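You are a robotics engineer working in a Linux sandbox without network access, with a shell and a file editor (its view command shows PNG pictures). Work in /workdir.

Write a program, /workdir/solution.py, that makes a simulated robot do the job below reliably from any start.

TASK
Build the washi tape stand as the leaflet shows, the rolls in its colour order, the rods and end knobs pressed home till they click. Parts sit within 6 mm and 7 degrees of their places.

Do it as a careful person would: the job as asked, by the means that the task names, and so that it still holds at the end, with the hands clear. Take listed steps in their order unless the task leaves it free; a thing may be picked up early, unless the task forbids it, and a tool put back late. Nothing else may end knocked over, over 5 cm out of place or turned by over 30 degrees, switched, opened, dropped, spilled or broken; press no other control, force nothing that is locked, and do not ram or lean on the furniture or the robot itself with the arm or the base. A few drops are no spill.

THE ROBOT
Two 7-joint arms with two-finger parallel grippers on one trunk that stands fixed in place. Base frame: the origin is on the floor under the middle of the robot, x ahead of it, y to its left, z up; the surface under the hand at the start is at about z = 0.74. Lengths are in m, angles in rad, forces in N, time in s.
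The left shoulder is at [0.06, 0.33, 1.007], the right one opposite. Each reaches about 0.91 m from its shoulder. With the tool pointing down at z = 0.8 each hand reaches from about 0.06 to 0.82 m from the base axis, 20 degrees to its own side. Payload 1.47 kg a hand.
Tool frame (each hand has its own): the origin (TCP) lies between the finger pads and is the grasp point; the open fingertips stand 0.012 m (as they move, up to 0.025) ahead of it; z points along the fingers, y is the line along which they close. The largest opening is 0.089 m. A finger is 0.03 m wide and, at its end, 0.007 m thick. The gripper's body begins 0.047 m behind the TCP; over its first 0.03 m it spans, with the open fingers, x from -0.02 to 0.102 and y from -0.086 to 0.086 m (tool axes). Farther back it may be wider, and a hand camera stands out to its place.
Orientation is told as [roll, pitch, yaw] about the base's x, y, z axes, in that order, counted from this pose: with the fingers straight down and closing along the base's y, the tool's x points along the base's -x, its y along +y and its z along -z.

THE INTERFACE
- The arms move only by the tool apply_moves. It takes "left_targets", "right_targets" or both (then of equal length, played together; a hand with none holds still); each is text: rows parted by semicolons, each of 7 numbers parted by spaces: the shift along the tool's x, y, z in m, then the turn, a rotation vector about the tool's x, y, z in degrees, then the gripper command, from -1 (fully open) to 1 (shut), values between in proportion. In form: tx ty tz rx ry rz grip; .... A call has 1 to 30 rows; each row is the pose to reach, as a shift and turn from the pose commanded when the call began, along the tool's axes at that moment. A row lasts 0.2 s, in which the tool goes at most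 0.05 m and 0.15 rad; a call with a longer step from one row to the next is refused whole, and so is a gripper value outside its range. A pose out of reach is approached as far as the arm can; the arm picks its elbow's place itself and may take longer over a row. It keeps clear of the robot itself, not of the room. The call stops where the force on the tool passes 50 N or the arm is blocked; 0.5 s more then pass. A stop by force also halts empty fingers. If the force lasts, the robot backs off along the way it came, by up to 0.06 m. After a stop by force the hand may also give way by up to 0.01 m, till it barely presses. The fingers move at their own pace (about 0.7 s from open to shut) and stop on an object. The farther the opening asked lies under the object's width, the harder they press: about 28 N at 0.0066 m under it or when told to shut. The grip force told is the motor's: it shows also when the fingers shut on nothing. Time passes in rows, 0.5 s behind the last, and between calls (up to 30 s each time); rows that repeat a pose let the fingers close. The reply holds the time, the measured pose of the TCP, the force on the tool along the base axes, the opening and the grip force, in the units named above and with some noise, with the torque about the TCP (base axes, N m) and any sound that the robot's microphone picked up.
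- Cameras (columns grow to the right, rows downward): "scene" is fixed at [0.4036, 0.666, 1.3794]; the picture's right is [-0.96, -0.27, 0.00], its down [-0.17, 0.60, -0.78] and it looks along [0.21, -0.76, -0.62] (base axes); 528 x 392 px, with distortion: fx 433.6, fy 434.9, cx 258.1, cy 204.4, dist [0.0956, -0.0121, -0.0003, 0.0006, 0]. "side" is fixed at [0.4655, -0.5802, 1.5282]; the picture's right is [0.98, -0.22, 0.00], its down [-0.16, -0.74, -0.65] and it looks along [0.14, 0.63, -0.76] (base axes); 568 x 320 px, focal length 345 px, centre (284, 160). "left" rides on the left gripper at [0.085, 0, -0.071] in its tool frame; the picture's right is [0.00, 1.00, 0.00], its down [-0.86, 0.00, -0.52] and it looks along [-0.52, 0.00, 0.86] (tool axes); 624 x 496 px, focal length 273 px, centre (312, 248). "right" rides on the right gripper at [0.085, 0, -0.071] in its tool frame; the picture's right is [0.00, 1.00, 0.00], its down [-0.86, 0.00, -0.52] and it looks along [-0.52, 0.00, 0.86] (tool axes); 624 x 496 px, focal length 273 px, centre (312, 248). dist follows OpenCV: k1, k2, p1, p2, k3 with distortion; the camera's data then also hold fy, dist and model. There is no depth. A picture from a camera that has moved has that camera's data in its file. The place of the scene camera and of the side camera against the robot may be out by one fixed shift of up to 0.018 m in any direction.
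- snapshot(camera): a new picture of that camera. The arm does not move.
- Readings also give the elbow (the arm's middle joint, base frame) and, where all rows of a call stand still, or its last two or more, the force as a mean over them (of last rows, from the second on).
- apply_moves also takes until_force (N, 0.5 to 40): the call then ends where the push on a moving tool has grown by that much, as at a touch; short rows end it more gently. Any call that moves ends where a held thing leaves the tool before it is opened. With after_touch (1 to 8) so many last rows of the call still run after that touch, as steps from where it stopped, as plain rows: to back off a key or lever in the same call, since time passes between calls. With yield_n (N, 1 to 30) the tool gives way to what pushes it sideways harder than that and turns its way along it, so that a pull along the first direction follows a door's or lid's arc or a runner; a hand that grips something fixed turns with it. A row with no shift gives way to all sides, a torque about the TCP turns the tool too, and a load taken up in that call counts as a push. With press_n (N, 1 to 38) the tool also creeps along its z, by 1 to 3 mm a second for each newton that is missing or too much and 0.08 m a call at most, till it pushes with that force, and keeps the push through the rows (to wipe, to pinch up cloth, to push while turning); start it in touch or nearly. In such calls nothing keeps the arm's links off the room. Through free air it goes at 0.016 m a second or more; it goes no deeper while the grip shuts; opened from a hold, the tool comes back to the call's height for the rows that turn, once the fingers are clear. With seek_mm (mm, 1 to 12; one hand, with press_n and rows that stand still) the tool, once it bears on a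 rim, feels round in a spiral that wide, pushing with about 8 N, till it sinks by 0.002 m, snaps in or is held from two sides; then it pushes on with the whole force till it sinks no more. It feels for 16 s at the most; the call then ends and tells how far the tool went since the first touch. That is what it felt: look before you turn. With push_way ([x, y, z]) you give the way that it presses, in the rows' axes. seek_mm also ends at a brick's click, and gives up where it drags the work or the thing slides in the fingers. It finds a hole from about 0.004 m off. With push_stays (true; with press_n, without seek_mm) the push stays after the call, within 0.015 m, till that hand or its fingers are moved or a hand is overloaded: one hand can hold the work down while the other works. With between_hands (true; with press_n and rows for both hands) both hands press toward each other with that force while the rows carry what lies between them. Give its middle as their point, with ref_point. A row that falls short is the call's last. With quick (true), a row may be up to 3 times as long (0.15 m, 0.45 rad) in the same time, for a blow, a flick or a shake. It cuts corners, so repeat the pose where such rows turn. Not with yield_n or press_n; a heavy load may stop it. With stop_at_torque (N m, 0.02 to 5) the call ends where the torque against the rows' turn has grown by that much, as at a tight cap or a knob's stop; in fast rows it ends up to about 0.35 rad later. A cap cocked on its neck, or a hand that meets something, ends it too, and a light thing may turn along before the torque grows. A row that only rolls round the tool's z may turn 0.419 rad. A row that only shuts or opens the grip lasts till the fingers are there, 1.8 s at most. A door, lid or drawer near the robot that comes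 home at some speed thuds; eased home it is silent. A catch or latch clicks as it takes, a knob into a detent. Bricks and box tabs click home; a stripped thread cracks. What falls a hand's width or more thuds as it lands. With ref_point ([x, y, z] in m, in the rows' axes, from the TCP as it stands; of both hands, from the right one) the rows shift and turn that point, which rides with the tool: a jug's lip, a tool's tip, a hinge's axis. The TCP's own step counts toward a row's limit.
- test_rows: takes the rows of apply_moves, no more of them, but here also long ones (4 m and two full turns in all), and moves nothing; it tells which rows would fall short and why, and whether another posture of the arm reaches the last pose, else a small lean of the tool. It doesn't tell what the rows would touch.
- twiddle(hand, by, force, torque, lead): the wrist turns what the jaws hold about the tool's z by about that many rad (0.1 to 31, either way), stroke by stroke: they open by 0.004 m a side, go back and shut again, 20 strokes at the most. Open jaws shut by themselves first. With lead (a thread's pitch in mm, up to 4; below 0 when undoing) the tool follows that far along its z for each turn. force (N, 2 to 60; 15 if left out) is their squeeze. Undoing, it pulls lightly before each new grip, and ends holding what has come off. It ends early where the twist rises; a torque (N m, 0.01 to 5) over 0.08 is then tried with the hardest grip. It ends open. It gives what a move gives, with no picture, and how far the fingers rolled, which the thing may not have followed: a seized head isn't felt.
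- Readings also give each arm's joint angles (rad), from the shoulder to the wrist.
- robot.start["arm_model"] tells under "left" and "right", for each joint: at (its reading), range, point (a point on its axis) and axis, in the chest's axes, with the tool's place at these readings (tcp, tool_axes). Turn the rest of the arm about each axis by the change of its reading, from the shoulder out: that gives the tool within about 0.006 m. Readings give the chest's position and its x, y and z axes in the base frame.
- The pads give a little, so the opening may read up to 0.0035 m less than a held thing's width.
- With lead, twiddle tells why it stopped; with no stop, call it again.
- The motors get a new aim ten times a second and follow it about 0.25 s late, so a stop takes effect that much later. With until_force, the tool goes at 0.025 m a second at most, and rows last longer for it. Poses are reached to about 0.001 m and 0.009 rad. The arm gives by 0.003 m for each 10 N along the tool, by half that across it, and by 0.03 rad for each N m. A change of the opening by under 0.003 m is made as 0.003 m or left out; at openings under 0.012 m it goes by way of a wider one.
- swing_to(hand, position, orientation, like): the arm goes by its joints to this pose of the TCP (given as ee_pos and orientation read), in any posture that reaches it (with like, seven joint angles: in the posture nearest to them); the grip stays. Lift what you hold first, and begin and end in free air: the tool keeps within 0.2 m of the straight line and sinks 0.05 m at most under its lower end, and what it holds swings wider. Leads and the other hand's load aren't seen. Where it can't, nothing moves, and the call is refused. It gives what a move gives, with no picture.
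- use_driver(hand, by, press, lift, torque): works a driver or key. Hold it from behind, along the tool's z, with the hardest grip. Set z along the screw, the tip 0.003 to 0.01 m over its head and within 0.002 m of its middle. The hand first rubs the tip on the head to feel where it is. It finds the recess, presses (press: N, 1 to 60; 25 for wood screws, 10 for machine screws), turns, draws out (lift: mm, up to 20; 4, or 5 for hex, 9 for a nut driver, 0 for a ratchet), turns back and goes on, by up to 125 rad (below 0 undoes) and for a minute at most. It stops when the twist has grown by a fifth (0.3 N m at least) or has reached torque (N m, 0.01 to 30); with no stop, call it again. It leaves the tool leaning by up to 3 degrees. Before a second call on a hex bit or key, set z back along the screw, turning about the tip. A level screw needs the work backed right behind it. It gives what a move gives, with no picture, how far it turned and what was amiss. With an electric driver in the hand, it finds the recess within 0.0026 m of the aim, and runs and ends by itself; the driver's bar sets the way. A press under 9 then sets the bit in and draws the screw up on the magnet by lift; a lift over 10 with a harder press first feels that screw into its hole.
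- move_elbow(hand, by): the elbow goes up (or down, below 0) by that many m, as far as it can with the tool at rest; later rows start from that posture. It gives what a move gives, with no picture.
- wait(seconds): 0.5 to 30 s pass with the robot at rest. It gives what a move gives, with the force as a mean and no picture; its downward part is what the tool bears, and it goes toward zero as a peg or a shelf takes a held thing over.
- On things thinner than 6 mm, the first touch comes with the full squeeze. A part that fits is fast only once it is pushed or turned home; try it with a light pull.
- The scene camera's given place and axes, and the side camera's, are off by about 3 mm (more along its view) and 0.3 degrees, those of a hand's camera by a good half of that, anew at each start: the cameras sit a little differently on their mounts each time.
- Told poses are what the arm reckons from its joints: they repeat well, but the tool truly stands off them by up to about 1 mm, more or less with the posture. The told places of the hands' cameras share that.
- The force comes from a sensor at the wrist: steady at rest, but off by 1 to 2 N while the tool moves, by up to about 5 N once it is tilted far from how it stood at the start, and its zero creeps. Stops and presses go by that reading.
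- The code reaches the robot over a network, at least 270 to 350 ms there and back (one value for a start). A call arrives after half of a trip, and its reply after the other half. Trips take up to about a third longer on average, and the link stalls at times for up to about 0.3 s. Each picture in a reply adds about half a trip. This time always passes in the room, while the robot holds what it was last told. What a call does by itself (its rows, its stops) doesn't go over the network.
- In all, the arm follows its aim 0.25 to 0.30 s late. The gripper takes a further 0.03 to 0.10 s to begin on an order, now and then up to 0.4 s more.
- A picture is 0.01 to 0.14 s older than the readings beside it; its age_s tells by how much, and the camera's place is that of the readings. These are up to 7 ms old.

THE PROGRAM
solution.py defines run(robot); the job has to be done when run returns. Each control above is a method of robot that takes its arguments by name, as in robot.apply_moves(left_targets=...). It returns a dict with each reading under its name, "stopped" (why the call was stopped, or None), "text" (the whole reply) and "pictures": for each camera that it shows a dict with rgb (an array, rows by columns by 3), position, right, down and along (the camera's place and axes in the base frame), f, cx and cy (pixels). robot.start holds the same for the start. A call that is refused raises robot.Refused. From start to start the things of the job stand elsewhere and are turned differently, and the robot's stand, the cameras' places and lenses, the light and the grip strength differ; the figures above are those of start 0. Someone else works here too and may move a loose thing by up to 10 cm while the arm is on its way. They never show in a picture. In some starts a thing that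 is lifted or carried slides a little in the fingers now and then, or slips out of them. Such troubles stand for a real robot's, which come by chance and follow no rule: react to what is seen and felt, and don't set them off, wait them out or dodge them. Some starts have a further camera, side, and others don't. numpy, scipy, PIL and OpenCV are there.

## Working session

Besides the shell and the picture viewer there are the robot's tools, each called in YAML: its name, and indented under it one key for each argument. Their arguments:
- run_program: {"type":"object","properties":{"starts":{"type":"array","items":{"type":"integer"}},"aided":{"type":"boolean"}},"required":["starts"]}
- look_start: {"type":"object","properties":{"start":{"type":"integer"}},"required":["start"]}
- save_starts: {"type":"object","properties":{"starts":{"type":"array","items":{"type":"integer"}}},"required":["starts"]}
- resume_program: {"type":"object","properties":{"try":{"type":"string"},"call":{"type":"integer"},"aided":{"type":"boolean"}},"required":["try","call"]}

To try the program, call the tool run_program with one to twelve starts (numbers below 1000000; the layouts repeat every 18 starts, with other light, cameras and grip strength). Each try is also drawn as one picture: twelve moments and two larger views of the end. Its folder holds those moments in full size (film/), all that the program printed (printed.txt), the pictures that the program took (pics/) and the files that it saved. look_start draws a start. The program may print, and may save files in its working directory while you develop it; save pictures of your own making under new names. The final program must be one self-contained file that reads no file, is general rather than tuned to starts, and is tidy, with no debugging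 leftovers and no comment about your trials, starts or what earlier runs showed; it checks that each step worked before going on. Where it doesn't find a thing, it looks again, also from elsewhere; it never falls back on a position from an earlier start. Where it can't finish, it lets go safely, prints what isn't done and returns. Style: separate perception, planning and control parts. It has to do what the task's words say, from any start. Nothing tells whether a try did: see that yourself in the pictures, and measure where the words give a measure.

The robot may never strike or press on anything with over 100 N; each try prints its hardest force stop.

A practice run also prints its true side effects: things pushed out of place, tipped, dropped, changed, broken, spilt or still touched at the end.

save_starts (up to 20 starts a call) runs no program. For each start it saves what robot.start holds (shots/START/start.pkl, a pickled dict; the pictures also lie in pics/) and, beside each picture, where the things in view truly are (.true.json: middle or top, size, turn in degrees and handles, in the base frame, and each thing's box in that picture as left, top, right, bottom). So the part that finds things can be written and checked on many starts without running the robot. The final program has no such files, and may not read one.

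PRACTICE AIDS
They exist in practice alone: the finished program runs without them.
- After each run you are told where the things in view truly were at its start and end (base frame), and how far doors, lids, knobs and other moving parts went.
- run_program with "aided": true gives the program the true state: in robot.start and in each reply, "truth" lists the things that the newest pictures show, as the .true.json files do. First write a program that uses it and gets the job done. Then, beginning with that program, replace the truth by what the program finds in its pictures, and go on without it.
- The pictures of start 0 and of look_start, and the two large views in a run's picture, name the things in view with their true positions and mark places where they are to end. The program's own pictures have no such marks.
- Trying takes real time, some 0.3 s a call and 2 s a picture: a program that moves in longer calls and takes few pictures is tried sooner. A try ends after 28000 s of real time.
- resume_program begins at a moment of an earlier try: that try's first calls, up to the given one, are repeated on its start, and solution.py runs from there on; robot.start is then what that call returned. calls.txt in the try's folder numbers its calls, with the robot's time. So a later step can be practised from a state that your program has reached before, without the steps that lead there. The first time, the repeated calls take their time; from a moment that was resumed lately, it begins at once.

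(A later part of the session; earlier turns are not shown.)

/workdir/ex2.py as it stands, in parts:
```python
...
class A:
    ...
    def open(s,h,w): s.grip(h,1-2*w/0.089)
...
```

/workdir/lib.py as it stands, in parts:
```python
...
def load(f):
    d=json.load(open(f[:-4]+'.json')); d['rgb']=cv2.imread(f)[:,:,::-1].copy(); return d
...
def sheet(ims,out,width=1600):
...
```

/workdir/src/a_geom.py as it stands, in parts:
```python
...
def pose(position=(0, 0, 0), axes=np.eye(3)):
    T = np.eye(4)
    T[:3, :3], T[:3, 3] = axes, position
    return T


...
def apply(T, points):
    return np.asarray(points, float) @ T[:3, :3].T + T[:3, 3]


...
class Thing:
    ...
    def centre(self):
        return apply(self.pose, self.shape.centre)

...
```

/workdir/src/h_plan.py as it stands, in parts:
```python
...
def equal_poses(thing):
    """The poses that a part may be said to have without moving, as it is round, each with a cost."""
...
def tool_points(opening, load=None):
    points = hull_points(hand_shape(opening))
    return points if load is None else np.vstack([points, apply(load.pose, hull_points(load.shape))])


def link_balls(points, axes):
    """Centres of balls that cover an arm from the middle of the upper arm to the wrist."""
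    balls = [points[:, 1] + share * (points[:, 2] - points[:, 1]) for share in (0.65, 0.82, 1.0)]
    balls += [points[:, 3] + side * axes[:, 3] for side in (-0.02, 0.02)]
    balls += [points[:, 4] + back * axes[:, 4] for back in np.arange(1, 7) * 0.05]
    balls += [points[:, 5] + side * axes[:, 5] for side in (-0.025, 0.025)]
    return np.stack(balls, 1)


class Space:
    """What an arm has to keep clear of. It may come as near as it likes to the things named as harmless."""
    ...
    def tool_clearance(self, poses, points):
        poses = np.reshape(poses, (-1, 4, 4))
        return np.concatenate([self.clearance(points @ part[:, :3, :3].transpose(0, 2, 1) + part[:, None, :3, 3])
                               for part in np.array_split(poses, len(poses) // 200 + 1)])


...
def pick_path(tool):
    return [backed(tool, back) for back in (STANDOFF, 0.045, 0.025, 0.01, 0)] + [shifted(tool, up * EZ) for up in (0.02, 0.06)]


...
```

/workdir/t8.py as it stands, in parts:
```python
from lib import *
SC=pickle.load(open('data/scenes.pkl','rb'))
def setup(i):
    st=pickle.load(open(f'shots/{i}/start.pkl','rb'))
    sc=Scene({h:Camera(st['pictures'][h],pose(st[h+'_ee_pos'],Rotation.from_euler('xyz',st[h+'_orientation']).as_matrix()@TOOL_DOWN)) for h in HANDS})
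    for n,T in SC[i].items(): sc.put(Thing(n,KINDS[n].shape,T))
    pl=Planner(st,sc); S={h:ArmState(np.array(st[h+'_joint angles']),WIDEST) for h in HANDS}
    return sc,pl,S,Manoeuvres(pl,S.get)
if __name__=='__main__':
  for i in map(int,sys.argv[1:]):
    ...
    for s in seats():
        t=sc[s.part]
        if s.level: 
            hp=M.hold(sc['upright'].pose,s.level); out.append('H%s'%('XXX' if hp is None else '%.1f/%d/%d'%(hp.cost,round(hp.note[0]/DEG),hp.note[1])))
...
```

```bash
cd /workdir; python3 - <<'EOF'
s=open('src/h_plan.py').read()
s=s.replace("""    balls += [points[:, 4] + back * axes[:, 4] for back in np.arange(1, 7) * 0.05]""","""    forearm = axes[:, 4] * np.sign((axes[:, 4] * (points[:, 3] - points[:, 4])).sum(1, keepdims=True))
    balls += [points[:, 4] + back * forearm for back in np.arange(1, 7) * 0.05]""")
open('src/h_plan.py','w').write(s)
s=open('t8.py').read()
s=s.replace("        t=sc[s.part]\n","        t=sc.things.pop(s.part)\n")
open('t8.py','w').write(s)
EOF
(python3 t8.py 0 1 2 3 4 5 6 7 8 > /tmp/a.txt 2>&1 &  OMP_NUM_THREADS=1 python3 t8.py 9 10 11 12 13 14 15 16 17 > /tmp/b.txt 2>&1; wait; cat /tmp/a.txt /tmp/b.txt)
```

```text
0 b [0.7  0.05] upr:R3.0 red:R1.5 ora:R2.5 yel:R1.6 gre:R1.7 blu:R1.3 pur:R2.4 pin:R1.6 tea:R1.5 bla:R1.4 lon:L1.6 sho:XXX fir:R2.3 sec:R1.7 t=26
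     upr:2.1,2.2,2.3,2.4,1.9,1.9,1.9,2.0,x,x,1.9,1.8,x,2.1,1.8,1.7,1.7,1.7,1.7,1.7 H2.2/45/-1 lon:2.6(36),2.3(24),2.7(36),2.0(12),2.0(12),2.1(12),2.0(12),1.9,2.0(12) H1.7/45/-1 sho:2.5(24),x,2.4(24),2.2(24),x,2.2(24),2.1(12),2.4(24),2.0(12) red:1.9,1.8 pin:1.8,1.8 H1.7/45/-1 fir:1.8,1.8 H2.2/45/-1 sec:1.7,1.7 t=33
1 b [0.45 0.1 ] upr:R4.0 red:R1.4 ora:R2.4 yel:R1.6 gre:R4.6 blu:R1.6 pur:R1.9 pin:R1.7 tea:R1.4 bla:R1.3 lon:R2.0 sho:L1.9n fir:R1.7 sec:R1.7 t=20
     upr:1.8,1.8,1.8,1.8,1.7,1.7,1.7,1.7,x,x,1.5,1.5,x,2.0,1.8,1.7,1.6,1.5,1.5,1.4 H1.9/45/-1 lon:3.1(36),1.4,3.0(36),1.6,1.5,1.5,1.8,1.8,1.8 H1.3/45/-1 sho:1.6,x,1.6,1.9(-12),x,1.4,1.6,2.2(-24),1.6 red:1.8,1.8 pin:1.7,1.7 H1.3/45/-1 fir:1.7,1.7 H1.9/45/-1 sec:1.7,1.7 t=26
2 b [0.55 0.1 ] upr:XXX red:R2.2 ora:R2.1 yel:R2.3 gre:R2.5 blu:R2.4 pur:R2.2 pin:R2.5 tea:R2.5 bla:R1.7 lon:R2.2 sho:XXX fir:R2.2 sec:R1.5 t=19
     upr:1.7,1.7,1.7,1.7,1.6,1.6,1.6,1.6,x,x,1.5,1.5,x,1.8,1.5,1.4,1.4,1.4,1.4,1.4 H1.8/45/-1 lon:2.8(36),1.7,2.7(36),1.6,1.5,1.6,1.6,1.6,1.6 H1.3/45/-1 sho:2.2,x,2.0(12),1.8(12),x,1.7,1.5,2.8(-24),1.6 red:1.7,1.7 pin:1.6,1.6 H1.3/45/-1 fir:1.6,1.6 H1.8/45/-1 sec:1.6,1.6 t=25
3 b [0.55 0.1 ] upr:R2.8 red:R1.8 ora:R1.9 yel:R1.8 gre:R1.9 blu:R2.1 pur:R2.0 pin:R1.6 tea:R1.6 bla:R1.5 lon:R2.1 sho:R3.9 fir:R1.8 sec:R1.6 t=15
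     upr:1.7,1.7,1.7,1.7,1.6,1.6,1.6,1.6,x,x,1.5,1.5,x,1.6,1.5,1.4,1.4,1.4,1.4,1.4 H1.9/45/-1 lon:2.9(36),1.7,3.4(36),1.5,1.5,1.6,1.6,1.6,1.6 H1.3/45/-1 sho:2.2,x,2.0(12),1.8(12),x,1.6,1.6,2.8(-24),1.5 red:1.6,1.6 pin:1.6,1.6 H1.3/45/-1 fir:1.6,1.6 H1.9/45/-1 sec:1.6,1.6 t=22
4 b [0.7  0.05] upr:R3.0 red:R1.9 ora:R3.1 yel:R2.0 gre:R1.9 blu:R1.9 pur:R3.0 pin:R1.6 tea:R1.4 bla:R1.4 lon:L1.6 sho:R2.0 fir:R1.8 sec:R2.1 t=22
     upr:2.2,2.2,2.3,2.4,1.9,1.9,1.9,1.9,x,x,1.9,1.8,x,2.0,1.8,1.7,1.8,1.7,1.7,1.7 H2.1/45/-1 lon:2.6(36),2.3(24),2.6(36),2.0(12),2.0(12),2.1(12),2.0(12),1.9,2.0(12) H1.7/45/-1 sho:2.5(24),x,2.4(24),2.2(24),x,2.2(24),2.0(12),2.3(24),2.0(12) red:1.9,1.9 pin:1.9,1.8 H1.7/45/-1 fir:1.8,1.8 H2.1/45/-1 sec:1.7,1.7 t=28
5 b [0.6  0.05] upr:R4.3 red:R1.5 ora:R2.6 yel:R2.6 gre:R2.7 blu:R1.4 pur:R1.9 pin:R1.6 tea:R1.6 bla:R1.4 lon:R2.1 sho:R1.5 fir:R1.6 sec:R1.8 t=16
     upr:1.6,1.6,1.6,1.6,1.6,1.6,1.6,1.6,x,x,1.5,1.5,x,1.6,1.4,1.3,1.4,1.4,1.4,1.4 H1.9/45/-1 lon:2.8(36),1.8,3.0(36),1.6,1.6,1.6,1.6,1.6,1.6 H1.4/45/-1 sho:2.2(24),x,2.0(12),1.8(12),x,1.7,1.6,2.8(24),1.6 red:1.6,1.7 pin:1.6,1.5 H1.4/45/-1 fir:1.5,1.6 H1.9/45/-1 sec:1.5,1.5 t=22
6 b [ 0.6  -0.05] upr:XXX red:R1.9 ora:R1.4 yel:R1.5 gre:R1.6 blu:R1.9 pur:R2.8 pin:R1.2 tea:R2.1 bla:R2.1 lon:R1.8 sho:XXX fir:R1.7 sec:R1.4 t=19
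     upr:1.5,1.5,1.5,1.5,1.5,1.5,1.5,1.5,x,x,1.4,1.4,x,1.6,1.4,1.3,1.3,1.3,1.3,1.3 H2.0/45/-1 lon:3.0(36),1.5,2.9(36),1.5,1.4,1.5,1.5,1.5,1.5 H1.5/45/-1 sho:1.7,x,1.6,1.8(12),x,1.5,1.5,2.8(24),1.5 red:1.5,1.6 pin:1.5,1.5 H1.5/45/-1 fir:1.4,1.4 H2.0/45/-1 sec:1.4,1.4 t=25
7 b [ 0.55 -0.  ] upr:R2.8 red:R1.7 ora:R2.0 yel:R1.2 gre:R1.4 blu:R1.7 pur:R2.1 pin:R1.6 tea:R1.3 bla:R1.6 lon:R1.8 sho:R1.6 fir:R1.9 sec:R1.7 t=17
     upr:1.6,1.6,1.6,1.5,1.5,1.5,1.5,1.5,x,x,1.4,1.4,x,1.8,1.5,1.4,1.3,1.3,1.3,1.3 H2.0/45/-1 lon:3.5(36),1.5,2.9(36),1.4,1.4,1.5,1.6,1.5,1.6 H1.4/45/-1 sho:1.6,x,1.6,1.9(12),x,1.5,1.5,2.4(-24),1.5 red:1.6,1.5 pin:1.5,1.5 H1.4/45/-1 fir:1.5,1.5 H2.0/45/-1 sec:1.5,1.5 t=24
8 b [ 0.45 -0.05] upr:R3.4 red:R2.2 ora:R1.4 yel:R2.1 gre:R2.6 blu:R1.7 pur:R1.8 pin:R1.3 tea:R2.0 bla:R1.5 lon:R1.6 sho:R4.1n fir:R1.6 sec:R1.5 t=17
     upr:1.7,1.6,1.6,1.6,1.5,1.5,1.5,1.5,x,x,1.4,1.4,x,2.2,1.8,1.7,1.7,1.6,1.5,1.4 H2.2/45/-1 lon:2.6(-36),1.4,2.7(-36),1.6,1.6,1.6,1.7,1.7,1.7 H1.6/45/-1 sho:1.3,x,1.3,1.6(-12),x,1.4,1.5,2.0(-24),1.5 red:1.6,1.6 pin:1.5,1.5 H1.6/45/-1 fir:1.5,1.4 H2.2/45/-1 sec:1.5,1.5 t=23
9 b [0.45 0.1 ] upr:XXX red:R2.0 ora:R2.2 yel:R1.5 gre:R2.4 blu:R2.6 pur:R2.4 pin:R1.8 tea:R2.4 bla:R1.8 lon:R1.9 sho:R2.9 fir:R1.9 sec:R2.2 t=17
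     upr:1.8,1.8,1.8,1.8,1.7,1.7,1.7,1.7,x,x,1.5,1.5,x,1.9,1.8,1.7,1.6,1.6,1.5,1.4 H1.9/45/-1 lon:3.0(36),1.4,3.0(36),1.5,1.5,1.5,1.8,1.8,1.8 H1.3/45/-1 sho:1.6,x,1.6,1.9(-12),x,1.4,1.6,2.1(-24),1.6 red:1.7,1.7 pin:1.7,1.7 H1.3/45/-1 fir:1.7,1.7 H1.9/45/-1 sec:1.7,1.7 t=23
10 b [ 0.45 -0.  ] upr:R2.9 red:R1.3 ora:R2.4 yel:R1.4 gre:R1.4 blu:R2.7 pur:R1.7 pin:R1.5 tea:R2.6 bla:R1.8 lon:R1.7 sho:R4.4n fir:R1.8 sec:R1.5 t=18
     upr:1.7,1.7,1.7,1.7,1.6,1.5,1.5,1.5,x,x,1.4,1.4,x,2.2,1.8,1.8,1.7,1.6,1.5,1.4 H2.1/45/-1 lon:2.9(-36),1.4,3.0(-36),1.6,1.6,1.6,1.7(-12),1.7(-12),1.8(-12) H1.5/45/-1 sho:1.4,x,1.4,1.7(-12),x,1.4,1.6,2.0(-24),1.6 red:1.7,1.7 pin:1.6,1.6 H1.5/45/-1 fir:1.5,1.5 H2.1/45/-1 sec:1.5,1.5 t=25
11 b [0.5  0.05] upr:R3.5 red:R1.7 ora:R2.0 yel:R1.4 gre:R1.5 blu:R1.6 pur:R1.5 pin:R1.2 tea:R1.7 bla:R1.3 lon:R1.8 sho:XXX fir:R2.5 sec:R1.6 t=19
     upr:1.7,1.7,1.7,1.7,1.6,1.6,1.6,1.6,x,x,1.4,1.5,x,1.9,1.6,1.6,1.5,1.4,1.3,1.3 H1.9/45/-1 lon:2.9(36),1.5,3.0(36),1.5,1.5,1.5,1.7,1.6,1.7 H1.4/45/-1 sho:1.6,x,1.6,1.9(-12),x,1.4,1.5,2.2(-24),1.5 red:1.7,1.7 pin:1.6,1.6 H1.4/45/-1 fir:1.6,1.6 H1.9/45/-1 sec:1.6,1.6 t=26
12 b [0.45 0.  ] upr:R3.0 red:R1.3 ora:R3.3 yel:R1.5 gre:R1.6 blu:R1.7 pur:R1.8 pin:R1.3 tea:R1.8 bla:R1.7 lon:R1.7 sho:R3.1n fir:R1.7 sec:R1.6 t=17
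     upr:1.7,1.7,1.7,1.6,1.6,1.5,1.5,1.5,x,x,1.4,1.4,x,2.1,1.8,1.7,1.6,1.6,1.5,1.4 H2.1/45/-1 lon:2.9(-36),1.4,3.1(-36),1.6,1.6,1.6,1.7,1.7,1.8(-12) H1.5/45/-1 sho:1.4,x,1.4,1.7(-12),x,1.4,1.6,2.0(-24),1.6 red:1.7,1.7 pin:1.6,1.6 H1.5/45/-1 fir:1.5,1.5 H2.0/45/-1 sec:1.5,1.5 t=23
13 b [0.5 0.1] upr:R5.3 red:R1.8 ora:R2.0 yel:R1.3 gre:R1.7 blu:R1.7 pur:R2.3 pin:R2.2 tea:R1.3 bla:R1.5 lon:R2.0 sho:R2.2 fir:R2.6 sec:R1.9 t=17
     upr:1.7,1.8,1.7,1.7,1.7,1.6,1.6,1.6,x,x,1.5,1.5,x,2.0,1.7,1.6,1.5,1.4,1.4,1.4 H1.9/45/-1 lon:3.3(36),1.5,2.9(36),1.5,1.5,1.5,1.7,1.7,1.7 H1.3/45/-1 sho:1.8,x,1.7,1.9(12),x,1.5,1.6,2.3(-24),1.6 red:1.7,1.7 pin:1.7,1.7 H1.3/45/-1 fir:1.7,1.6 H1.9/45/-1 sec:1.6,1.6 t=23
14 b [0.5 0.1] upr:R2.8 red:R1.4 ora:R1.7 yel:R1.4 gre:R1.6 blu:R2.3 pur:L2.2 pin:R1.5 tea:R1.3 bla:R1.4 lon:R2.0 sho:XXX fir:R1.7 sec:R2.0 t=19
     upr:1.8,1.7,1.7,1.7,1.7,1.6,1.6,1.6,x,x,1.5,1.5,x,1.9,1.6,1.6,1.4,1.4,1.4,1.4 H1.9/45/-1 lon:2.7(36),1.5,3.2(36),1.5,1.5,1.5,1.6,1.7,1.7 H1.3/45/-1 sho:1.8,x,1.7,1.9(12),x,1.5,1.5,2.3(-24),1.6 red:1.8,1.8 pin:1.7,1.7 H1.3/45/-1 fir:1.6,1.6 H1.9/45/-1 sec:1.6,1.6 t=25
15 b [0.5  0.15] upr:R2.8 red:R1.3 ora:R2.1 yel:R1.6 gre:R1.5 blu:R1.9 pur:R1.9 pin:R1.7 tea:R1.6 bla:R1.6 lon:R2.4 sho:XXX fir:R1.8 sec:R2.4 t=18
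     upr:1.8,1.8,1.8,1.8,1.7,1.7,1.7,1.7,x,x,1.6,1.6,x,1.7,1.5,1.5,1.4,1.4,1.4,1.4 H1.8/45/-1 lon:3.0(36),1.7,3.0(36),1.5,1.5,1.6,1.7,1.7,1.6 H1.3/45/-1 sho:2.3,x,2.0(12),1.8(12),x,1.6,1.6,2.6(-24),1.6 red:1.7,1.7 pin:1.7,1.7 H1.3/45/-1 fir:1.7,1.7 H1.8/45/-1 sec:1.7,1.7 t=24
16 b [ 0.45 -0.  ] upr:XXX red:R1.9 ora:R2.7 yel:R1.4 gre:R1.4 blu:R2.6 pur:R1.5 pin:R1.7 tea:R2.2 bla:R2.5 lon:R1.7 sho:L4.2n fir:R2.0 sec:R2.1 t=18
     upr:1.7,1.7,1.7,1.7,1.6,1.5,1.5,1.5,x,x,1.4,1.4,x,1.9,1.9,1.7,1.7,1.6,1.5,1.4 H2.1/45/-1 lon:2.9(-36),1.4,3.0(-36),1.6,1.6,1.6,1.7(-12),1.7,1.8(-12) H1.5/45/-1 sho:1.4,x,1.4,1.7(-12),x,1.4,1.6,2.0(-24),1.6 red:1.6,1.6 pin:1.6,1.6 H1.5/45/-1 fir:1.5,1.5 H2.1/45/-1 sec:1.6,1.5 t=25
17 b [0.6  0.15] upr:R3.2 red:R1.6 ora:R1.8 yel:R1.4 gre:R1.9 blu:R1.7 pur:R2.1 pin:R1.4 tea:R1.6 bla:R1.6 lon:L1.5 sho:L3.8 fir:R1.7 sec:R2.5 t=21
     upr:1.8,1.8,1.8,1.8,1.8,1.7,1.7,1.7,x,x,1.6,1.6,x,1.8,1.5,1.5,1.5,1.5,1.5,1.5 H1.8/45/-1 lon:3.0(36),2.2(12),3.1(36),1.9(12),1.8,1.9(12),1.7,1.7,1.7 H1.3/45/-1 sho:2.5(24),x,2.5(24),2.0(12),x,2.1(12),1.8,2.5(24),1.8 red:1.7,1.7 pin:1.7,1.7 H1.3/45/-1 fir:1.6,1.6 H1.8/45/-1 sec:1.6,1.6 t=27
```

```bash
cd /workdir; cat > top.py <<'EOF'
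from lib import *
COL={'red':(40,40,220),'orange':(0,140,255),'yellow':(0,230,230),'green':(40,170,40),'blue':(220,80,20),'purple':(160,40,140),'pink':(200,160,255),'teal':(170,170,0),'black':(20,20,20),'board':(170,170,170),'leaflet':(255,240,230),'upright':(255,255,255)}
def top(things,label='',S=560,c=None):
    im=np.full((int(0.55*S),int(0.95*S),3),(150,200,230),np.uint8)
    c=[t for t in things if t.name=='board'][0].centre if c is None else c
    for t in sorted(things,key=lambda t:(t.name!='board',t.centre[2])):
        for s in t.shape.solids:
            p=apply(t.pose,s.corners); uv=np.column_stack([(c[1]-p[:,1]+0.475)*S,(c[0]-p[:,0]+0.28)*S])
            h=cv2.convexHull((uv*8).astype(np.int32)); cv2.fillConvexPoly(im,h,COL.get(t.name,(70,120,170)),cv2.LINE_AA,3); cv2.polylines(im,[h],True,(0,0,0),1,cv2.LINE_AA,3)
    cv2.putText(im,label,(5,20),0,0.6,(0,0,0),2); return im
if __name__=='__main__':
    SC=pickle.load(open('data/scenes.pkl','rb'))
    sheet([top([Thing(n,KINDS[n].shape,T) for n,T in SC[i].items()],str(i)) for i in map(int,sys.argv[1:])],'v/a.png')
EOF
python3 top.py 2 6 9 16 0 11 14 15 17 1 13 5
```

```text
(no output)
```

View /workdir/v/a.png

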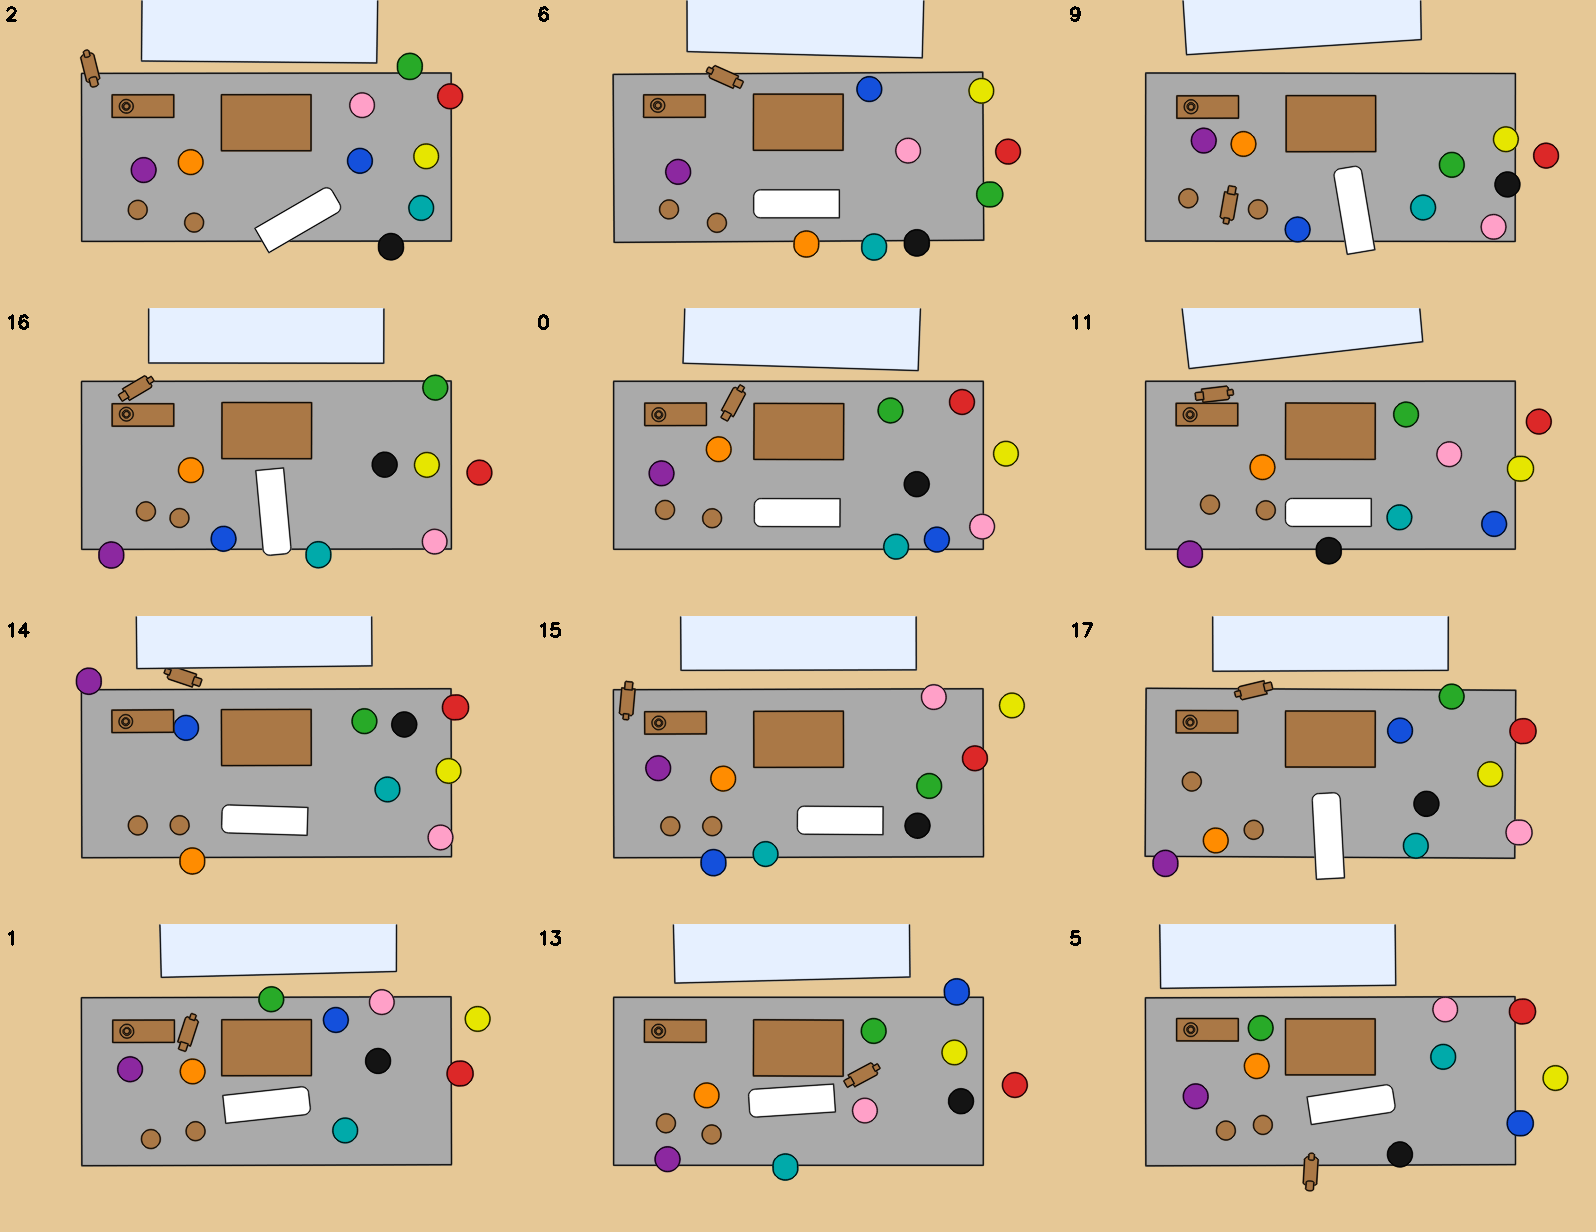

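```bash
cd /workdir; cat > t9.py <<'EOF'
from t8 import *
def why(i,n,grasps=None):
    sc,pl,S,M=setup(i); t=sc[n]
    print(i,n,'centre',t.centre.round(4),'axes z-comp',t.pose[2,:3].round(3),'board z',sc['board'].pose[2,3].round(4),'base z',sc['base'].pose[2,3].round(4))
    things=[x for x in sc.things.values() if x is not t]+[Thing("table", TABLE, pose((0, 0, TABLE_Z)))]
    for g in (grasps or GRASPS[t.shape]):
        T=equal_poses(t)[0][0]; P=pick_path(T@g.tool); pts=np.vstack([tool_points(g.width+0.006),tool_points(g.width)])
        r={x.name:round(Space([x],np.zeros((0,3))).tool_clearance(P,pts).min()*1000,1) for x in things}
        print('  ',g.style,{k:v for k,v in r.items() if v<4})
if __name__=='__main__':
    for i in (2,6,9,16): why(i,'upright',GRASPS[UPRIGHT][1::4])
    for i in (0,2,15): why(i,'short rod',GRASPS[RODS['short rod']][::3])
EOF
python3 t9.py
```

```text
2 upright centre [0.3784 0.0424 0.7555] axes z-comp [-0.011 -1.     0.001] board z 0.7489 base z 0.7476
   (45, -1, 85) {'board': np.float64(-4.5), 'table': np.float64(-12.1)}
   (30, -1, 85) {'board': np.float64(-4.5), 'table': np.float64(-5.8)}
   (15, -1, 85) {'board': np.float64(-4.5), 'table': np.float64(1.4)}
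   (0, 1, 85) {'board': np.float64(0.3)}
   (12, 1, 85) {'board': np.float64(-4.3), 'table': np.float64(2.9)}
6 upright centre [ 0.4545 -0.0466  0.755 ] axes z-comp [ 0.004 -1.    -0.008] board z 0.749 base z 0.7463
   (45, -1, 85) {'board': np.float64(-4.5), 'table': np.float64(-12.6)}
   (30, -1, 85) {'board': np.float64(-4.4), 'table': np.float64(-6.4)}
   (15, -1, 85) {'board': np.float64(-4.5), 'table': np.float64(0.8)}
   (0, 1, 85) {'board': np.float64(-0.3)}
   (12, 1, 85) {'board': np.float64(-4.5), 'table': np.float64(2.3)}
9 upright centre [0.2959 0.06   0.7542] axes z-comp [ 0.001 -1.    -0.003] board z 0.7489 base z 0.7479
   (45, -1, 85) {'board': np.float64(-4.3), 'base': np.float64(-10.9), 'table': np.float64(-13.1)}
   (30, -1, 85) {'board': np.float64(-4.5), 'table': np.float64(-6.9)}
   (15, -1, 85) {'board': np.float64(-4.4), 'table': np.float64(0.3)}
   (0, 1, 85) {'board': np.float64(-0.7)}
   (12, 1, 85) {'board': np.float64(-4.1), 'table': np.float64(1.8)}
16 upright centre [ 0.306  -0.0123  0.7549] axes z-comp [ 0.001 -1.     0.002] board z 0.749 base z 0.7469
   (45, -1, 85) {'board': np.float64(-4.5), 'teal': np.float64(2.1), 'table': np.float64(-12.3)}
   (30, -1, 85) {'board': np.float64(-4.5), 'table': np.float64(-6.0)}
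   (15, -1, 85) {'board': np.float64(-4.3), 'table': np.float64(1.2)}
   (0, 1, 85) {'board': np.float64(-0.1)}
   (12, 1, 85) {'board': np.float64(-4.3), 'table': np.float64(2.7)}
0 short rod centre [0.7516 0.1672 0.7605] axes z-comp [ 1.    -0.     0.001] board z 0.7488 base z 0.7486
   (0, 26) {'board': np.float64(1.7)}
   (15, 26) {'board': np.float64(1.7), 'leaflet': np.float64(-18.9)}
   (28, 26) {'board': np.float64(1.7), 'leaflet': np.float64(-44.2)}
2 short rod centre [0.6474 0.415  0.7576] axes z-comp [ 0.94  -0.055 -0.336] board z 0.7489 base z 0.7476
   (0, 26) {'board': np.float64(1.1), 'table': np.float64(1.8)}
   (15, 26) {'table': np.float64(2.8)}
   (28, 26) {'table': np.float64(-2.7)}
15 short rod centre [0.5685 0.4565 0.761 ] axes z-comp [ 1.    -0.     0.001] board z 0.7488 base z 0.7483
   (0, 26) {'board': np.float64(2.2), 'long rod': np.float64(-4.5)}
   (15, 26) {'board': np.float64(2.2), 'long rod': np.float64(-10.4)}
   (28, 26) {'board': np.float64(2.2), 'long rod': np.float64(-11.3)}
```

```bash
cd /workdir; cat ex_head.py | head -90; echo ------; sed -n 1,200p ex2.py | head -80; echo -----; for r in 015 016 017; do echo == $r; tail -n 45 runs/${r}_start10/solution.py | cut -c1-220; done
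```

```text
import numpy as np, cv2, pickle
from scipy.spatial.transform import Rotation as Rot
R0=np.diag([-1.,1,-1])
def ori2R(o): return Rot.from_euler('xyz',o).as_matrix()@R0
def R2ori(R): return Rot.from_matrix(R@R0).as_euler('xyz')
CAMP=np.array([0.085,0,-0.071])
class A:
    def __init__(s,robot):
        s.r=robot; s.last=robot.start; s.g={'left':-1,'right':-1}
    def pose(s,h): return np.array(s.last[h+'_ee_pos']),ori2R(s.last[h+'_orientation'])
    def show(s,h):
        L=s.last
        extra=[l for l in L['text'].split('\n') if not l.startswith(('left_','right_','chest','time','left joints','right joints'))]
        print(L['time'],h,L[h+'_ee_pos'],L[h+'_orientation'],'F',L[h+'_ft_force'],'T',L[h+'_torque'],'o',L[h+'_opening'],L[h+'_gripper_force'],'q',L[h+'_joint angles'],L['stopped'],extra)
    def move(s,h,p,R,g=None,step=0.03,hold=1,**kw):
        if g is not None: s.g[h]=g
        g=s.g[h]
        p0,Rc=s.pose(h)
        d=Rc.T@(np.array(p)-p0); rv=Rot.from_matrix(Rc.T@R).as_rotvec()
        n=int(min(30-hold,max(1,np.ceil(np.linalg.norm(d)/step),np.ceil(np.linalg.norm(rv)/0.12))))
        rows=[' '.join('%.5f'%v for v in [*(d*k/n),*np.degrees(rv*k/n),g]) for k in range(1,n+1)]
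        rows+=[rows[-1]]*hold
        s.last=s.r.apply_moves(**{h+'_targets':'; '.join(rows)},**kw)
        s.show(h)
        return s.last
    def grip(s,h,g):
        s.g[h]=g
        s.last=s.r.apply_moves(**{h+'_targets':'0 0 0 0 0 0 %.4f'%g})
        s.show(h)
    def snap(s,c):
        r=s.r.snapshot(camera=c); return r
    def look(s,h,target,R,dist,dirtool=(-0.2,0,0.98)):
        d=np.array(dirtool); d/=np.linalg.norm(d)
        s.move(h,np.array(target)-R@(CAMP+d*dist),R)
        return s.snap(h)
------
np.set_printoptions(precision=4,suppress=True,linewidth=200)
def ori2R(o): return Rotation.from_euler('xyz',o).as_matrix()@TOOL_DOWN
def R2ori(R): return Rotation.from_matrix(R@TOOL_DOWN).as_euler('xyz')
class A:
    def __init__(s,robot):
        s.r=robot; s.last=robot.start; s.g={'left':-1,'right':-1}; s.arms={h:Arm(robot.start,h) for h in HANDS}
    def pose(s,h): return pose(s.last[h+'_ee_pos'],ori2R(s.last[h+'_orientation']))
    def q(s,h): return np.array(s.last[h+'_joint angles'])
    def show(s,h,tag=''):
        L=s.last
        extra=[l for l in L['text'].split('\n') if not l.startswith(('left_','right_','chest','time','left joints','right joints'))]
        print(tag,L['time'],h,L[h+'_ee_pos'],L[h+'_orientation'],'F',L[h+'_ft_force'],'T',L[h+'_torque'],'o',L[h+'_opening'],L[h+'_gripper_force'],L['stopped'] or '',extra or '')
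    def move(s,h,T,g=None,step=0.03,hold=1,**kw):
        if g is not None: s.g[h]=g
        g=s.g[h]
        D=inverse(s.pose(h))@T; d=D[:3,3]; rv=rotvec(D[:3,:3])
        n=int(min(30-hold,max(1,np.ceil(np.linalg.norm(d)/step),np.ceil(np.linalg.norm(rv)/0.12))))
        rows=[' '.join('%.5f'%v for v in [*(d*k/n),*np.degrees(rv*k/n),g]) for k in range(1,n+1)]
        rows+=[rows[-1]]*hold
        s.last=s.r.apply_moves(**{h+'_targets':'; '.join(rows)},**kw)
        s.show(h,'move')
        return s.last
    def rel(s,h,d,**kw): return s.move(h,shifted(s.pose(h),d),**kw)
    def rows(s,h,n=10,**kw):
        s.last=s.r.apply_moves(**{h+'_targets':'; '.join(['0 0 0 0 0 0 %.4f'%s.g[h]]*n)},**kw); s.show(h,'rows')
    def grip(s,h,g):
        s.g[h]=g
        s.last=s.r.apply_moves(**{h+'_targets':'0 0 0 0 0 0 %.4f'%g})
        s.show(h,'grip')
    def open(s,h,w): s.grip(h,1-2*w/0.089)
    def wait(s,h,t=0.5): s.last=s.r.wait(seconds=t); s.show(h,'wait')
    def snap(s,c): return s.r.snapshot(camera=c)
    def truth(s,name,c='scene'):
        r=[t for t in s.snap(c)['truth'] if t['name'] in name]
        for t in r: print('   truth',t['name'],t['centre'],t['yaw'],t['tilt'],t['foot_top_z'])
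        return r
    def best(s,h,T,n=200):
        a=s.arms[h]; rng=np.random.default_rng(0)
        seeds=rng.uniform([-1.5,-0.8,-1.2,1,-2,0,-3],[1.5,0.8,1.2,2.6,2,2,3],(n,7))
        q,ok=a.solve(T,seeds); q=q[ok]
        el=a.forward(q)[1][:,3,2]
        sc=np.minimum(a.agility(q)/0.1,1)+np.minimum(a.room(q)/0.5,1)+np.minimum((el-1.0)/0.2,1)-0.05*np.abs(q[:,[0,2,4]]).sum(1)-0.05*np.abs(q-s.q(h)).sum(1)
        return q[sc.argmax()]
    def swing(s,h,T):
        q=s.best(h,T)
        s.last=s.r.swing_to(hand=h,position=[float(v) for v in T[:3,3]],orientation=[float(v) for v in R2ori(T[:3,:3])],like=[float(v) for v in q])
        s.show(h,'swing'); print('    like',q,'got',s.q(h),'err',gap(T,s.pose(h)))
-----
== 015
        s.last=s.r.apply_moves(**{h+'_targets':'; '.join(rows)},**kw)
        s.show(h,'move')
        return s.last
    def rel(s,h,d,**kw): return s.move(h,shifted(s.pose(h),d),**kw)
    def rows(s,h,n=10,**kw):
        s.last=s.r.apply_moves(**{h+'_targets':'; '.join(['0 0 0 0 0 0 %.4f'%s.g[h]]*n)},**kw); s.show(h,'rows')
    def grip(s,h,g):
        s.g[h]=g
        s.last=s.r.apply_moves(**{h+'_targets':'0 0 0 0 0 0 %.4f'%g})
        s.show(h,'grip')
    def open(s,h,w): s.grip(h,1-2*w/0.089)
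    def wait(s,h,t=0.5): s.last=s.r.wait(seconds=t); s.show(h,'wait')
    def snap(s,c): return s.r.snapshot(camera=c)
    def truth(s,name,c='scene'):
        r=[t for t in s.snap(c)['truth'] if t['name'] in name]
        for t in r: print('   truth',t['name'],t['centre'],t['yaw'],t['tilt'],t['foot_top_z'])
        return r
    def best(s,h,T,n=200):
        a=s.arms[h]; rng=np.random.default_rng(0)
        seeds=rng.uniform([-1.5,-0.8,-1.2,1,-2,0,-3],[1.5,0.8,1.2,2.6,2,2,3],(n,7))
        q,ok=a.solve(T,seeds); q=q[ok]
        el=a.forward(q)[1][:,3,2]
        sc=np.minimum(a.agility(q)/0.1,1)+np.minimum(a.room(q)/0.5,1)+np.minimum((el-1.0)/0.2,1)-0.05*np.abs(q[:,[0,2,4]]).sum(1)-0.05*np.abs(q-s.q(h)).sum(1)
        return q[sc.argmax()]
    def swing(s,h,T):
        q=s.best(h,T)
        s.last=s.r.swing_to(hand=h,position=[float(v) for v in T[:3,3]],orientation=[float(v) for v in R2ori(T[:3,:3])],like=[float(v) for v in q])
        s.show(h,'swing'); print('    like',q,'got',s.q(h),'err',gap(T,s.pose(h)))
import warnings; warnings.simplefilter('ignore')
def run(robot):
    a=A(robot); a.g={'left':1,'right':1}
    a.last=robot.wait(seconds=0.5)
    base=set(a.last.keys())
    def step(r,l):
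        dl=a.pose('left')[:3,:3].T@np.array([0,l,0]); dr=a.pose('right')[:3,:3].T@np.array([0,r,0])
        f=lambda d:'; '.join(['%.5f %.5f %.5f 0 0 0 1'%tuple(d)]*3)
        a.last=robot.apply_moves(right_targets=f(dr),left_targets=f(dl)); a.show('right'); print('     L',a.last['left_ee_pos'],a.last['left_ft_force'],a.last['left_torque'],{k:a.last[k] for k in set(a.last)-base})
    for k in range(10):
        step(0.0015,-0.0015)
        if np.linalg.norm(a.last['right_ft_force'])>22 or 'lick' in a.last['text']: break
    a.truth(['short rod','upright','stand base'],'right')
    for k in range(14):
        step(-0.0015,0.0015)
        if a.last['right_ft_force'][1]>12: break
    a.truth(['short rod','upright','stand base'],'right')
== 016
    def snap(s,c): return s.r.snapshot(camera=c)
    def truth(s,name,c='scene'):
        r=[t for t in s.snap(c)['truth'] if t['name'] in name]
        for t in r: print('   truth',t['name'],t['centre'],t['yaw'],t['tilt'],t['foot_top_z'])
        return r
    def best(s,h,T,n=200):
        a=s.arms[h]; rng=np.random.default_rng(0)
        seeds=rng.uniform([-1.5,-0.8,-1.2,1,-2,0,-3],[1.5,0.8,1.2,2.6,2,2,3],(n,7))
        q,ok=a.solve(T,seeds); q=q[ok]
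        el=a.forward(q)[1][:,3,2]
        sc=np.minimum(a.agility(q)/0.1,1)+np.minimum(a.room(q)/0.5,1)+np.minimum((el-1.0)/0.2,1)-0.05*np.abs(q[:,[0,2,4]]).sum(1)-0.05*np.abs(q-s.q(h)).sum(1)
        return q[sc.argmax()]
    def swing(s,h,T):
        q=s.best(h,T)
        s.last=s.r.swing_to(hand=h,position=[float(v) for v in T[:3,3]],orientation=[float(v) for v in R2ori(T[:3,:3])],like=[float(v) for v in q])
        s.show(h,'swing'); print('    like',q,'got',s.q(h),'err',gap(T,s.pose(h)))
import warnings; warnings.simplefilter('ignore')
def tip(w): return 0.012+np.sqrt(0.055**2-(w/2-0.00894)**2)-0.04204
def run(robot):
    a=A(robot); a.g={'left':1,'right':1}
    a.last=robot.wait(seconds=0.5)
    a.open('right',0.04)
    a.rel('right',[0,-0.06,0.02])
    a.open('left',0.07); a.rel('left',[0,0.05,0.05])
    s=np.sqrt(.5)
    Rp=axes_from([0,s,-s],EZ); Rq=axes_from([0,s,-s],-EZ)
    corner=np.array([-0.015,0,tip(0.044)])
    P=pose(np.array([0.396,-0.14,0.7505])-Rp@corner,Rp)
    a.rel('right',[0,-0.08,0.03])
    a.swing('right',shifted(P,[0,0,0.1]))
    a.open('right',0.064)
    a.move('right',shifted(P,[0,0,0.05])); a.snap('right')
    a.move('right',P,step=0.01); a.snap('right')
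    a.grip('right',1); a.snap('right')
    a.rel('right',[0,0,0.1]); a.snap('right')
    T=a.truth(['short rod'])[0]; c=np.array(T['centre'])
    Q=pose(c+[0,-0.034-0.012,0]-Rq@corner,Rq)
    a.swing('right',shifted(Q,[0,-0.05,0.01]))
    a.move('right',Q); a.truth(['short rod','washi roll'],'right')
    for k in range(5):
        a.move('right',shifted(Q,[0,0.012+0.006*(k+1),0]),step=0.004)
        if k%2: a.snap('right')
    a.truth(['short rod','washi roll','stand base'],'right')
    a.open('right',0.06)
    a.move('right',Q);  a.truth(['short rod','washi roll','stand base'],'right')
== 017
        el=a.forward(q)[1][:,3,2]
        sc=np.minimum(a.agility(q)/0.1,1)+np.minimum(a.room(q)/0.5,1)+np.minimum((el-1.0)/0.2,1)-0.05*np.abs(q[:,[0,2,4]]).sum(1)-0.05*np.abs(q-s.q(h)).sum(1)
        return q[sc.argmax()]
    def swing(s,h,T):
        q=s.best(h,T)
        s.last=s.r.swing_to(hand=h,position=[float(v) for v in T[:3,3]],orientation=[float(v) for v in R2ori(T[:3,:3])],like=[float(v) for v in q])
        s.show(h,'swing'); print('    like',q,'got',s.q(h),'err',gap(T,s.pose(h)))
import warnings; warnings.simplefilter('ignore')
def tip(w): return 0.012+np.sqrt(0.055**2-(w/2-0.00894)**2)-0.04204
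def run(robot):
    a=A(robot); a.g={'left':-0.6,'right':-0.3}
    a.last=robot.wait(seconds=0.5)
    s=np.sqrt(.5)
    a.rel('left',[0,0.2,0.1])
    Rp=axes_from([0,s,-s],EZ); Rq=axes_from([0,s,-s],-EZ)
    corner=np.array([-0.015,0,tip(0.034)])
    P=pose(np.array([0.295,0.155,0.7505])-Rp@corner,Rp)
    a.rel('right',[-0.08,-0.05,0.05])
    a.swing('right',shifted(P,[0,-0.1,0.14]))
    a.open('right',0.056)
    a.move('right',shifted(P,[0,0,0.05])); a.snap('right')
    a.move('right',P,step=0.01); a.snap('right')
    a.grip('right',1); a.snap('right')
    a.rel('right',[0,0,0.1]); a.snap('right')
    a.rel('right',[0,-0.2,0.05])
    RL=axes_from([0,-1,-1],-EZ); pl=np.array([0.451,0.057,0.885])
    a.move('left',pose(pl+[0,0.04,0.03],RL),g=-0.6)
    a.snap('left')
    a.move('left',pose(pl,RL),step=0.01)
    a.grip('left',1)
    T=a.truth(['short rod'])[0]; c=np.array(T['centre'])
    Q=pose(c+[0,-0.034-0.008,0]-Rq@corner,Rq)
    a.swing('right',shifted(Q,[0,-0.05,0.03]))
    a.move('right',shifted(Q,[0,0,0.035])); a.snap('right')
    a.move('right',shifted(Q,[0,-0.02,0.0])); a.snap('right')
    a.move('right',Q); a.truth(['short rod','end knob'],'right')
    def step(r,l):
        dl=a.pose('left')[:3,:3].T@np.array([0,l,0]); dr=a.pose('right')[:3,:3].T@np.array([0,r,0])
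        f=lambda d:'; '.join(['%.5f %.5f %.5f 0 0 0 1'%tuple(d)]*3)
        a.last=robot.apply_moves(right_targets=f(dr),left_targets=f(dl)); a.show('right'); print('     L',a.last['left_ee_pos'],a.last['left_ft_force'],a.last['left_torque'])
    for k in range(24):
        touch=a.last['right_ft_force'][1]<-2
        step(0.0015 if touch else 0.002,-0.0015 if touch else 0)
        if np.linalg.norm(a.last['right_ft_force'])>30 or 'heard' in a.last: break
    a.truth(['short rod','end knob','stand base'],'right')
```

```bash
cd /workdir; tail -n 32 runs/017_start10/printed.txt | cut -c1-230; echo; head -c 1500 runs/017_start10/calls.txt | tail -c 300; python3 - <<'EOF'
import json
t=json.load(open('/workdir/shots/0/pics/000_scene.true.json'))
for x in t if isinstance(t,list) else t.get('things',t): print({k:v for k,v in x.items() if k!='box'})
EOF
```

```text
 238.0 right [0.4523, -0.0465, 0.8879] [0.003, -0.786, 1.571] F [0.4, -0.1, -0.1] T [0.0, 0.04, 0.04] o 0.034 28.2  
     L [0.4511, 0.0572, 0.8853] [0.0, 0.5, 0.4] [-0.01, -0.01, 0.0]
 239.5 right [0.4527, -0.0446, 0.8882] [0.003, -0.786, 1.571] F [-0.4, -1.1, 0.2] T [0.0, 0.02, 0.04] o 0.034 28.2  
     L [0.4512, 0.0574, 0.8853] [0.3, 1.0, 0.3] [-0.06, 0.01, 0.01]
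 241.0 right [0.4526, -0.0437, 0.8883] [0.003, -0.786, 1.569] F [-1.1, -4.1, 0.5] T [0.04, 0.04, 0.08] o 0.034 27.6  
     L [0.4516, 0.0579, 0.8855] [0.5, 2.5, 0.5] [-0.21, 0.05, 0.02]
 242.6 right [0.4527, -0.0438, 0.8881] [0.004, -0.787, 1.569] F [-1.7, -6.3, 2.1] T [0.08, 0.05, 0.13] o 0.034 28.4  
     L [0.4519, 0.0577, 0.8855] [0.1, 4.3, 0.4] [-0.17, 0.1, 0.04]
 244.1 right [0.4527, -0.0437, 0.8882] [0.005, -0.784, 1.567] F [-2.2, -8.2, 1.0] T [0.02, 0.04, 0.14] o 0.034 27.7  
     L [0.4521, 0.0575, 0.8856] [-0.3, 7.9, 0.7] [-0.08, 0.17, -0.01]
 245.6 right [0.4522, -0.039, 0.888] [0.003, -0.785, 1.567] F [-0.5, -4.0, 0.1] T [-0.03, 0.02, 0.02] o 0.034 27.5  
     L [0.452, 0.0552, 0.8854] [-0.3, 6.5, 0.8] [0.15, 0.11, -0.05]
 247.1 right [0.4524, -0.0389, 0.8879] [0.005, -0.784, 1.566] F [-0.7, -6.3, 0.5] T [-0.03, 0.04, 0.05] o 0.034 27.7  
     L [0.452, 0.0553, 0.8854] [-0.5, 8.0, 0.7] [0.12, 0.11, -0.08]
 248.6 right [0.4527, -0.039, 0.8878] [0.005, -0.784, 1.566] F [-1.5, -9.2, 1.0] T [-0.02, 0.05, 0.09] o 0.034 27.5  
     L [0.4523, 0.0551, 0.8853] [-0.7, 11.4, 1.4] [0.14, 0.16, -0.15]
 250.1 right [0.4532, -0.0391, 0.8876] [0.005, -0.782, 1.564] F [-1.7, -12.2, 1.8] T [-0.07, 0.06, 0.12] o 0.034 28.3  
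     L [0.4527, 0.0549, 0.8853] [-1.5, 13.9, 1.7] [0.09, 0.22, -0.15]
 251.6 right [0.4534, -0.0388, 0.8876] [0.005, -0.782, 1.562] F [-2.3, -14.2, 2.2] T [-0.09, 0.05, 0.11] o 0.034 27.9  
     L [0.4528, 0.055, 0.8853] [-0.9, 15.3, 1.5] [0.07, 0.22, -0.14]
 253.1 right [0.4536, -0.0377, 0.8876] [0.005, -0.78, 1.562] F [-1.8, -14.8, 1.5] T [-0.08, 0.05, 0.11] o 0.034 27.5  
     L [0.4531, 0.0546, 0.8854] [-2.1, 17.2, 2.5] [0.2, 0.28, -0.13]
 254.6 right [0.4542, -0.037, 0.8875] [0.004, -0.78, 1.56] F [-1.8, -15.8, 2.2] T [-0.1, 0.03, 0.1] o 0.034 27.9  
     L [0.4536, 0.0542, 0.8855] [-2.0, 18.9, 2.7] [0.24, 0.29, -0.13]
 256.1 right [0.4544, -0.0366, 0.8874] [0.005, -0.778, 1.559] F [-1.8, -17.6, 0.9] T [-0.1, 0.03, 0.09] o 0.034 28.1  
     L [0.4538, 0.0538, 0.8855] [-1.3, 21.4, 2.6] [0.24, 0.25, -0.11]
 257.6 right [0.4546, -0.0354, 0.8873] [0.003, -0.778, 1.56] F [-1.8, -19.4, 2.7] T [-0.07, 0.06, 0.18] o 0.034 28.3  ['heard: snap']
     L [0.4545, 0.0531, 0.8855] [-1.7, 23.1, 3.0] [0.31, 0.25, -0.1]
   truth end knob [0.295, 0.23, 0.757] 90.0 0 [0.749, 0.766]
   truth short rod [0.455, 0.015, 0.881] -1.0 91 [0.863, 0.899]
   truth end knob [0.455, -0.019, 0.88] 97.0 91 [0.863, 0.897]
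   truth stand base [0.454, -0.001, 0.764] -90.0 0 [0.749, 0.78]

.5 s apply_moves
60 101.8 s snapshot
61 103.7 s apply_moves
62 105.4 s apply_moves
63 107.1 s apply_moves
64 108.8 s apply_moves
65 110.5 s apply_moves
66 110.9 s snapshot
67 112.8 s apply_moves
68 114.1 s wait
69 115.6 s apply_moves
70 117.1 s apply_moves
71 118.6 s apply_moves
72 120.1 s apply_mov{'name': 'upright', 'centre': [0.555, 0.051, 0.757], 'size': [0.152, 0.05, 0.016], 'yaw': -90.0, 'tilt': 0, 'foot_top_z': [0.749, 0.765]}
{'name': 'washi roll', 'centre': [0.753, -0.242, 0.756], 'size': [0.045, 0.045, 0.015], 'yaw': -41.0, 'tilt': 0, 'foot_top_z': [0.749, 0.764]}
{'name': 'washi roll', 'centre': [0.668, 0.193, 0.756], 'size': [0.045, 0.045, 0.015], 'yaw': -13.0, 'tilt': 0, 'foot_top_z': [0.749, 0.764]}
{'name': 'washi roll', 'centre': [0.661, -0.32, 0.747], 'size': [0.045, 0.045, 0.015], 'yaw': 7.0, 'tilt': 0, 'foot_top_z': [0.74, 0.755]}
{'name': 'washi roll', 'centre': [0.738, -0.114, 0.756], 'size': [0.045, 0.045, 0.015], 'yaw': -99.0, 'tilt': 0, 'foot_top_z': [0.749, 0.764]}
{'name': 'washi roll', 'centre': [0.507, -0.197, 0.756], 'size': [0.045, 0.045, 0.015], 'yaw': -27.0, 'tilt': 0, 'foot_top_z': [0.749, 0.764]}
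{'name': 'washi roll', 'centre': [0.625, 0.295, 0.756], 'size': [0.045, 0.045, 0.015], 'yaw': -3.0, 'tilt': 0, 'foot_top_z': [0.749, 0.764]}
{'name': 'washi roll', 'centre': [0.53, -0.278, 0.756], 'size': [0.045, 0.045, 0.015], 'yaw': 133.0, 'tilt': 0, 'foot_top_z': [0.749, 0.764]}
{'name': 'washi roll', 'centre': [0.494, -0.124, 0.756], 'size': [0.045, 0.045, 0.015], 'yaw': 165.0, 'tilt': 0, 'foot_top_z': [0.749, 0.764]}
{'name': 'washi roll', 'centre': [0.606, -0.161, 0.756], 'size': [0.045, 0.045, 0.015], 'yaw': -132.0, 'tilt': 0, 'foot_top_z': [0.749, 0.764]}
{'name': 'long rod', 'centre': [0.73, 0.3, 0.809], 'size': [0.024, 0.024, 0.113], 'yaw': 90.0, 'tilt': 0, 'foot_top_z': [0.753, 0.866]}
{'name': 'end knob', 'centre': [0.56, 0.289, 0.757], 'size': [0.034, 0.034, 0.017], 'yaw': -22.0, 'tilt': 0, 'foot_top_z': [0.749, 0.766]}
{'name': 'short rod', 'centre': [0.751, 0.167, 0.761], 'size': [0.024, 0.024, 0.068], 'yaw': 149.0, 'tilt': 90, 'foot_top_z': [0.749, 0.773]}
{'name': 'end knob', 'centre': [0.545, 0.205, 0.757], 'size': [0.034, 0.034, 0.017], 'yaw': 90.0, 'tilt': 0, 'foot_top_z': [0.749, 0.766]}
{'name': 'project board', 'centre': [0.64, 0.05, 0.752], 'size': [0.66, 0.3, 0.025], 'yaw': -90.0, 'tilt': 0, 'foot_top_z': [0.74, 0.765]}
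{'name': 'stand base', 'centre': [0.7, 0.05, 0.764], 'size': [0.16, 0.1, 0.031], 'yaw': -90.0, 'tilt': 0, 'foot_top_z': [0.749, 0.78]}
```

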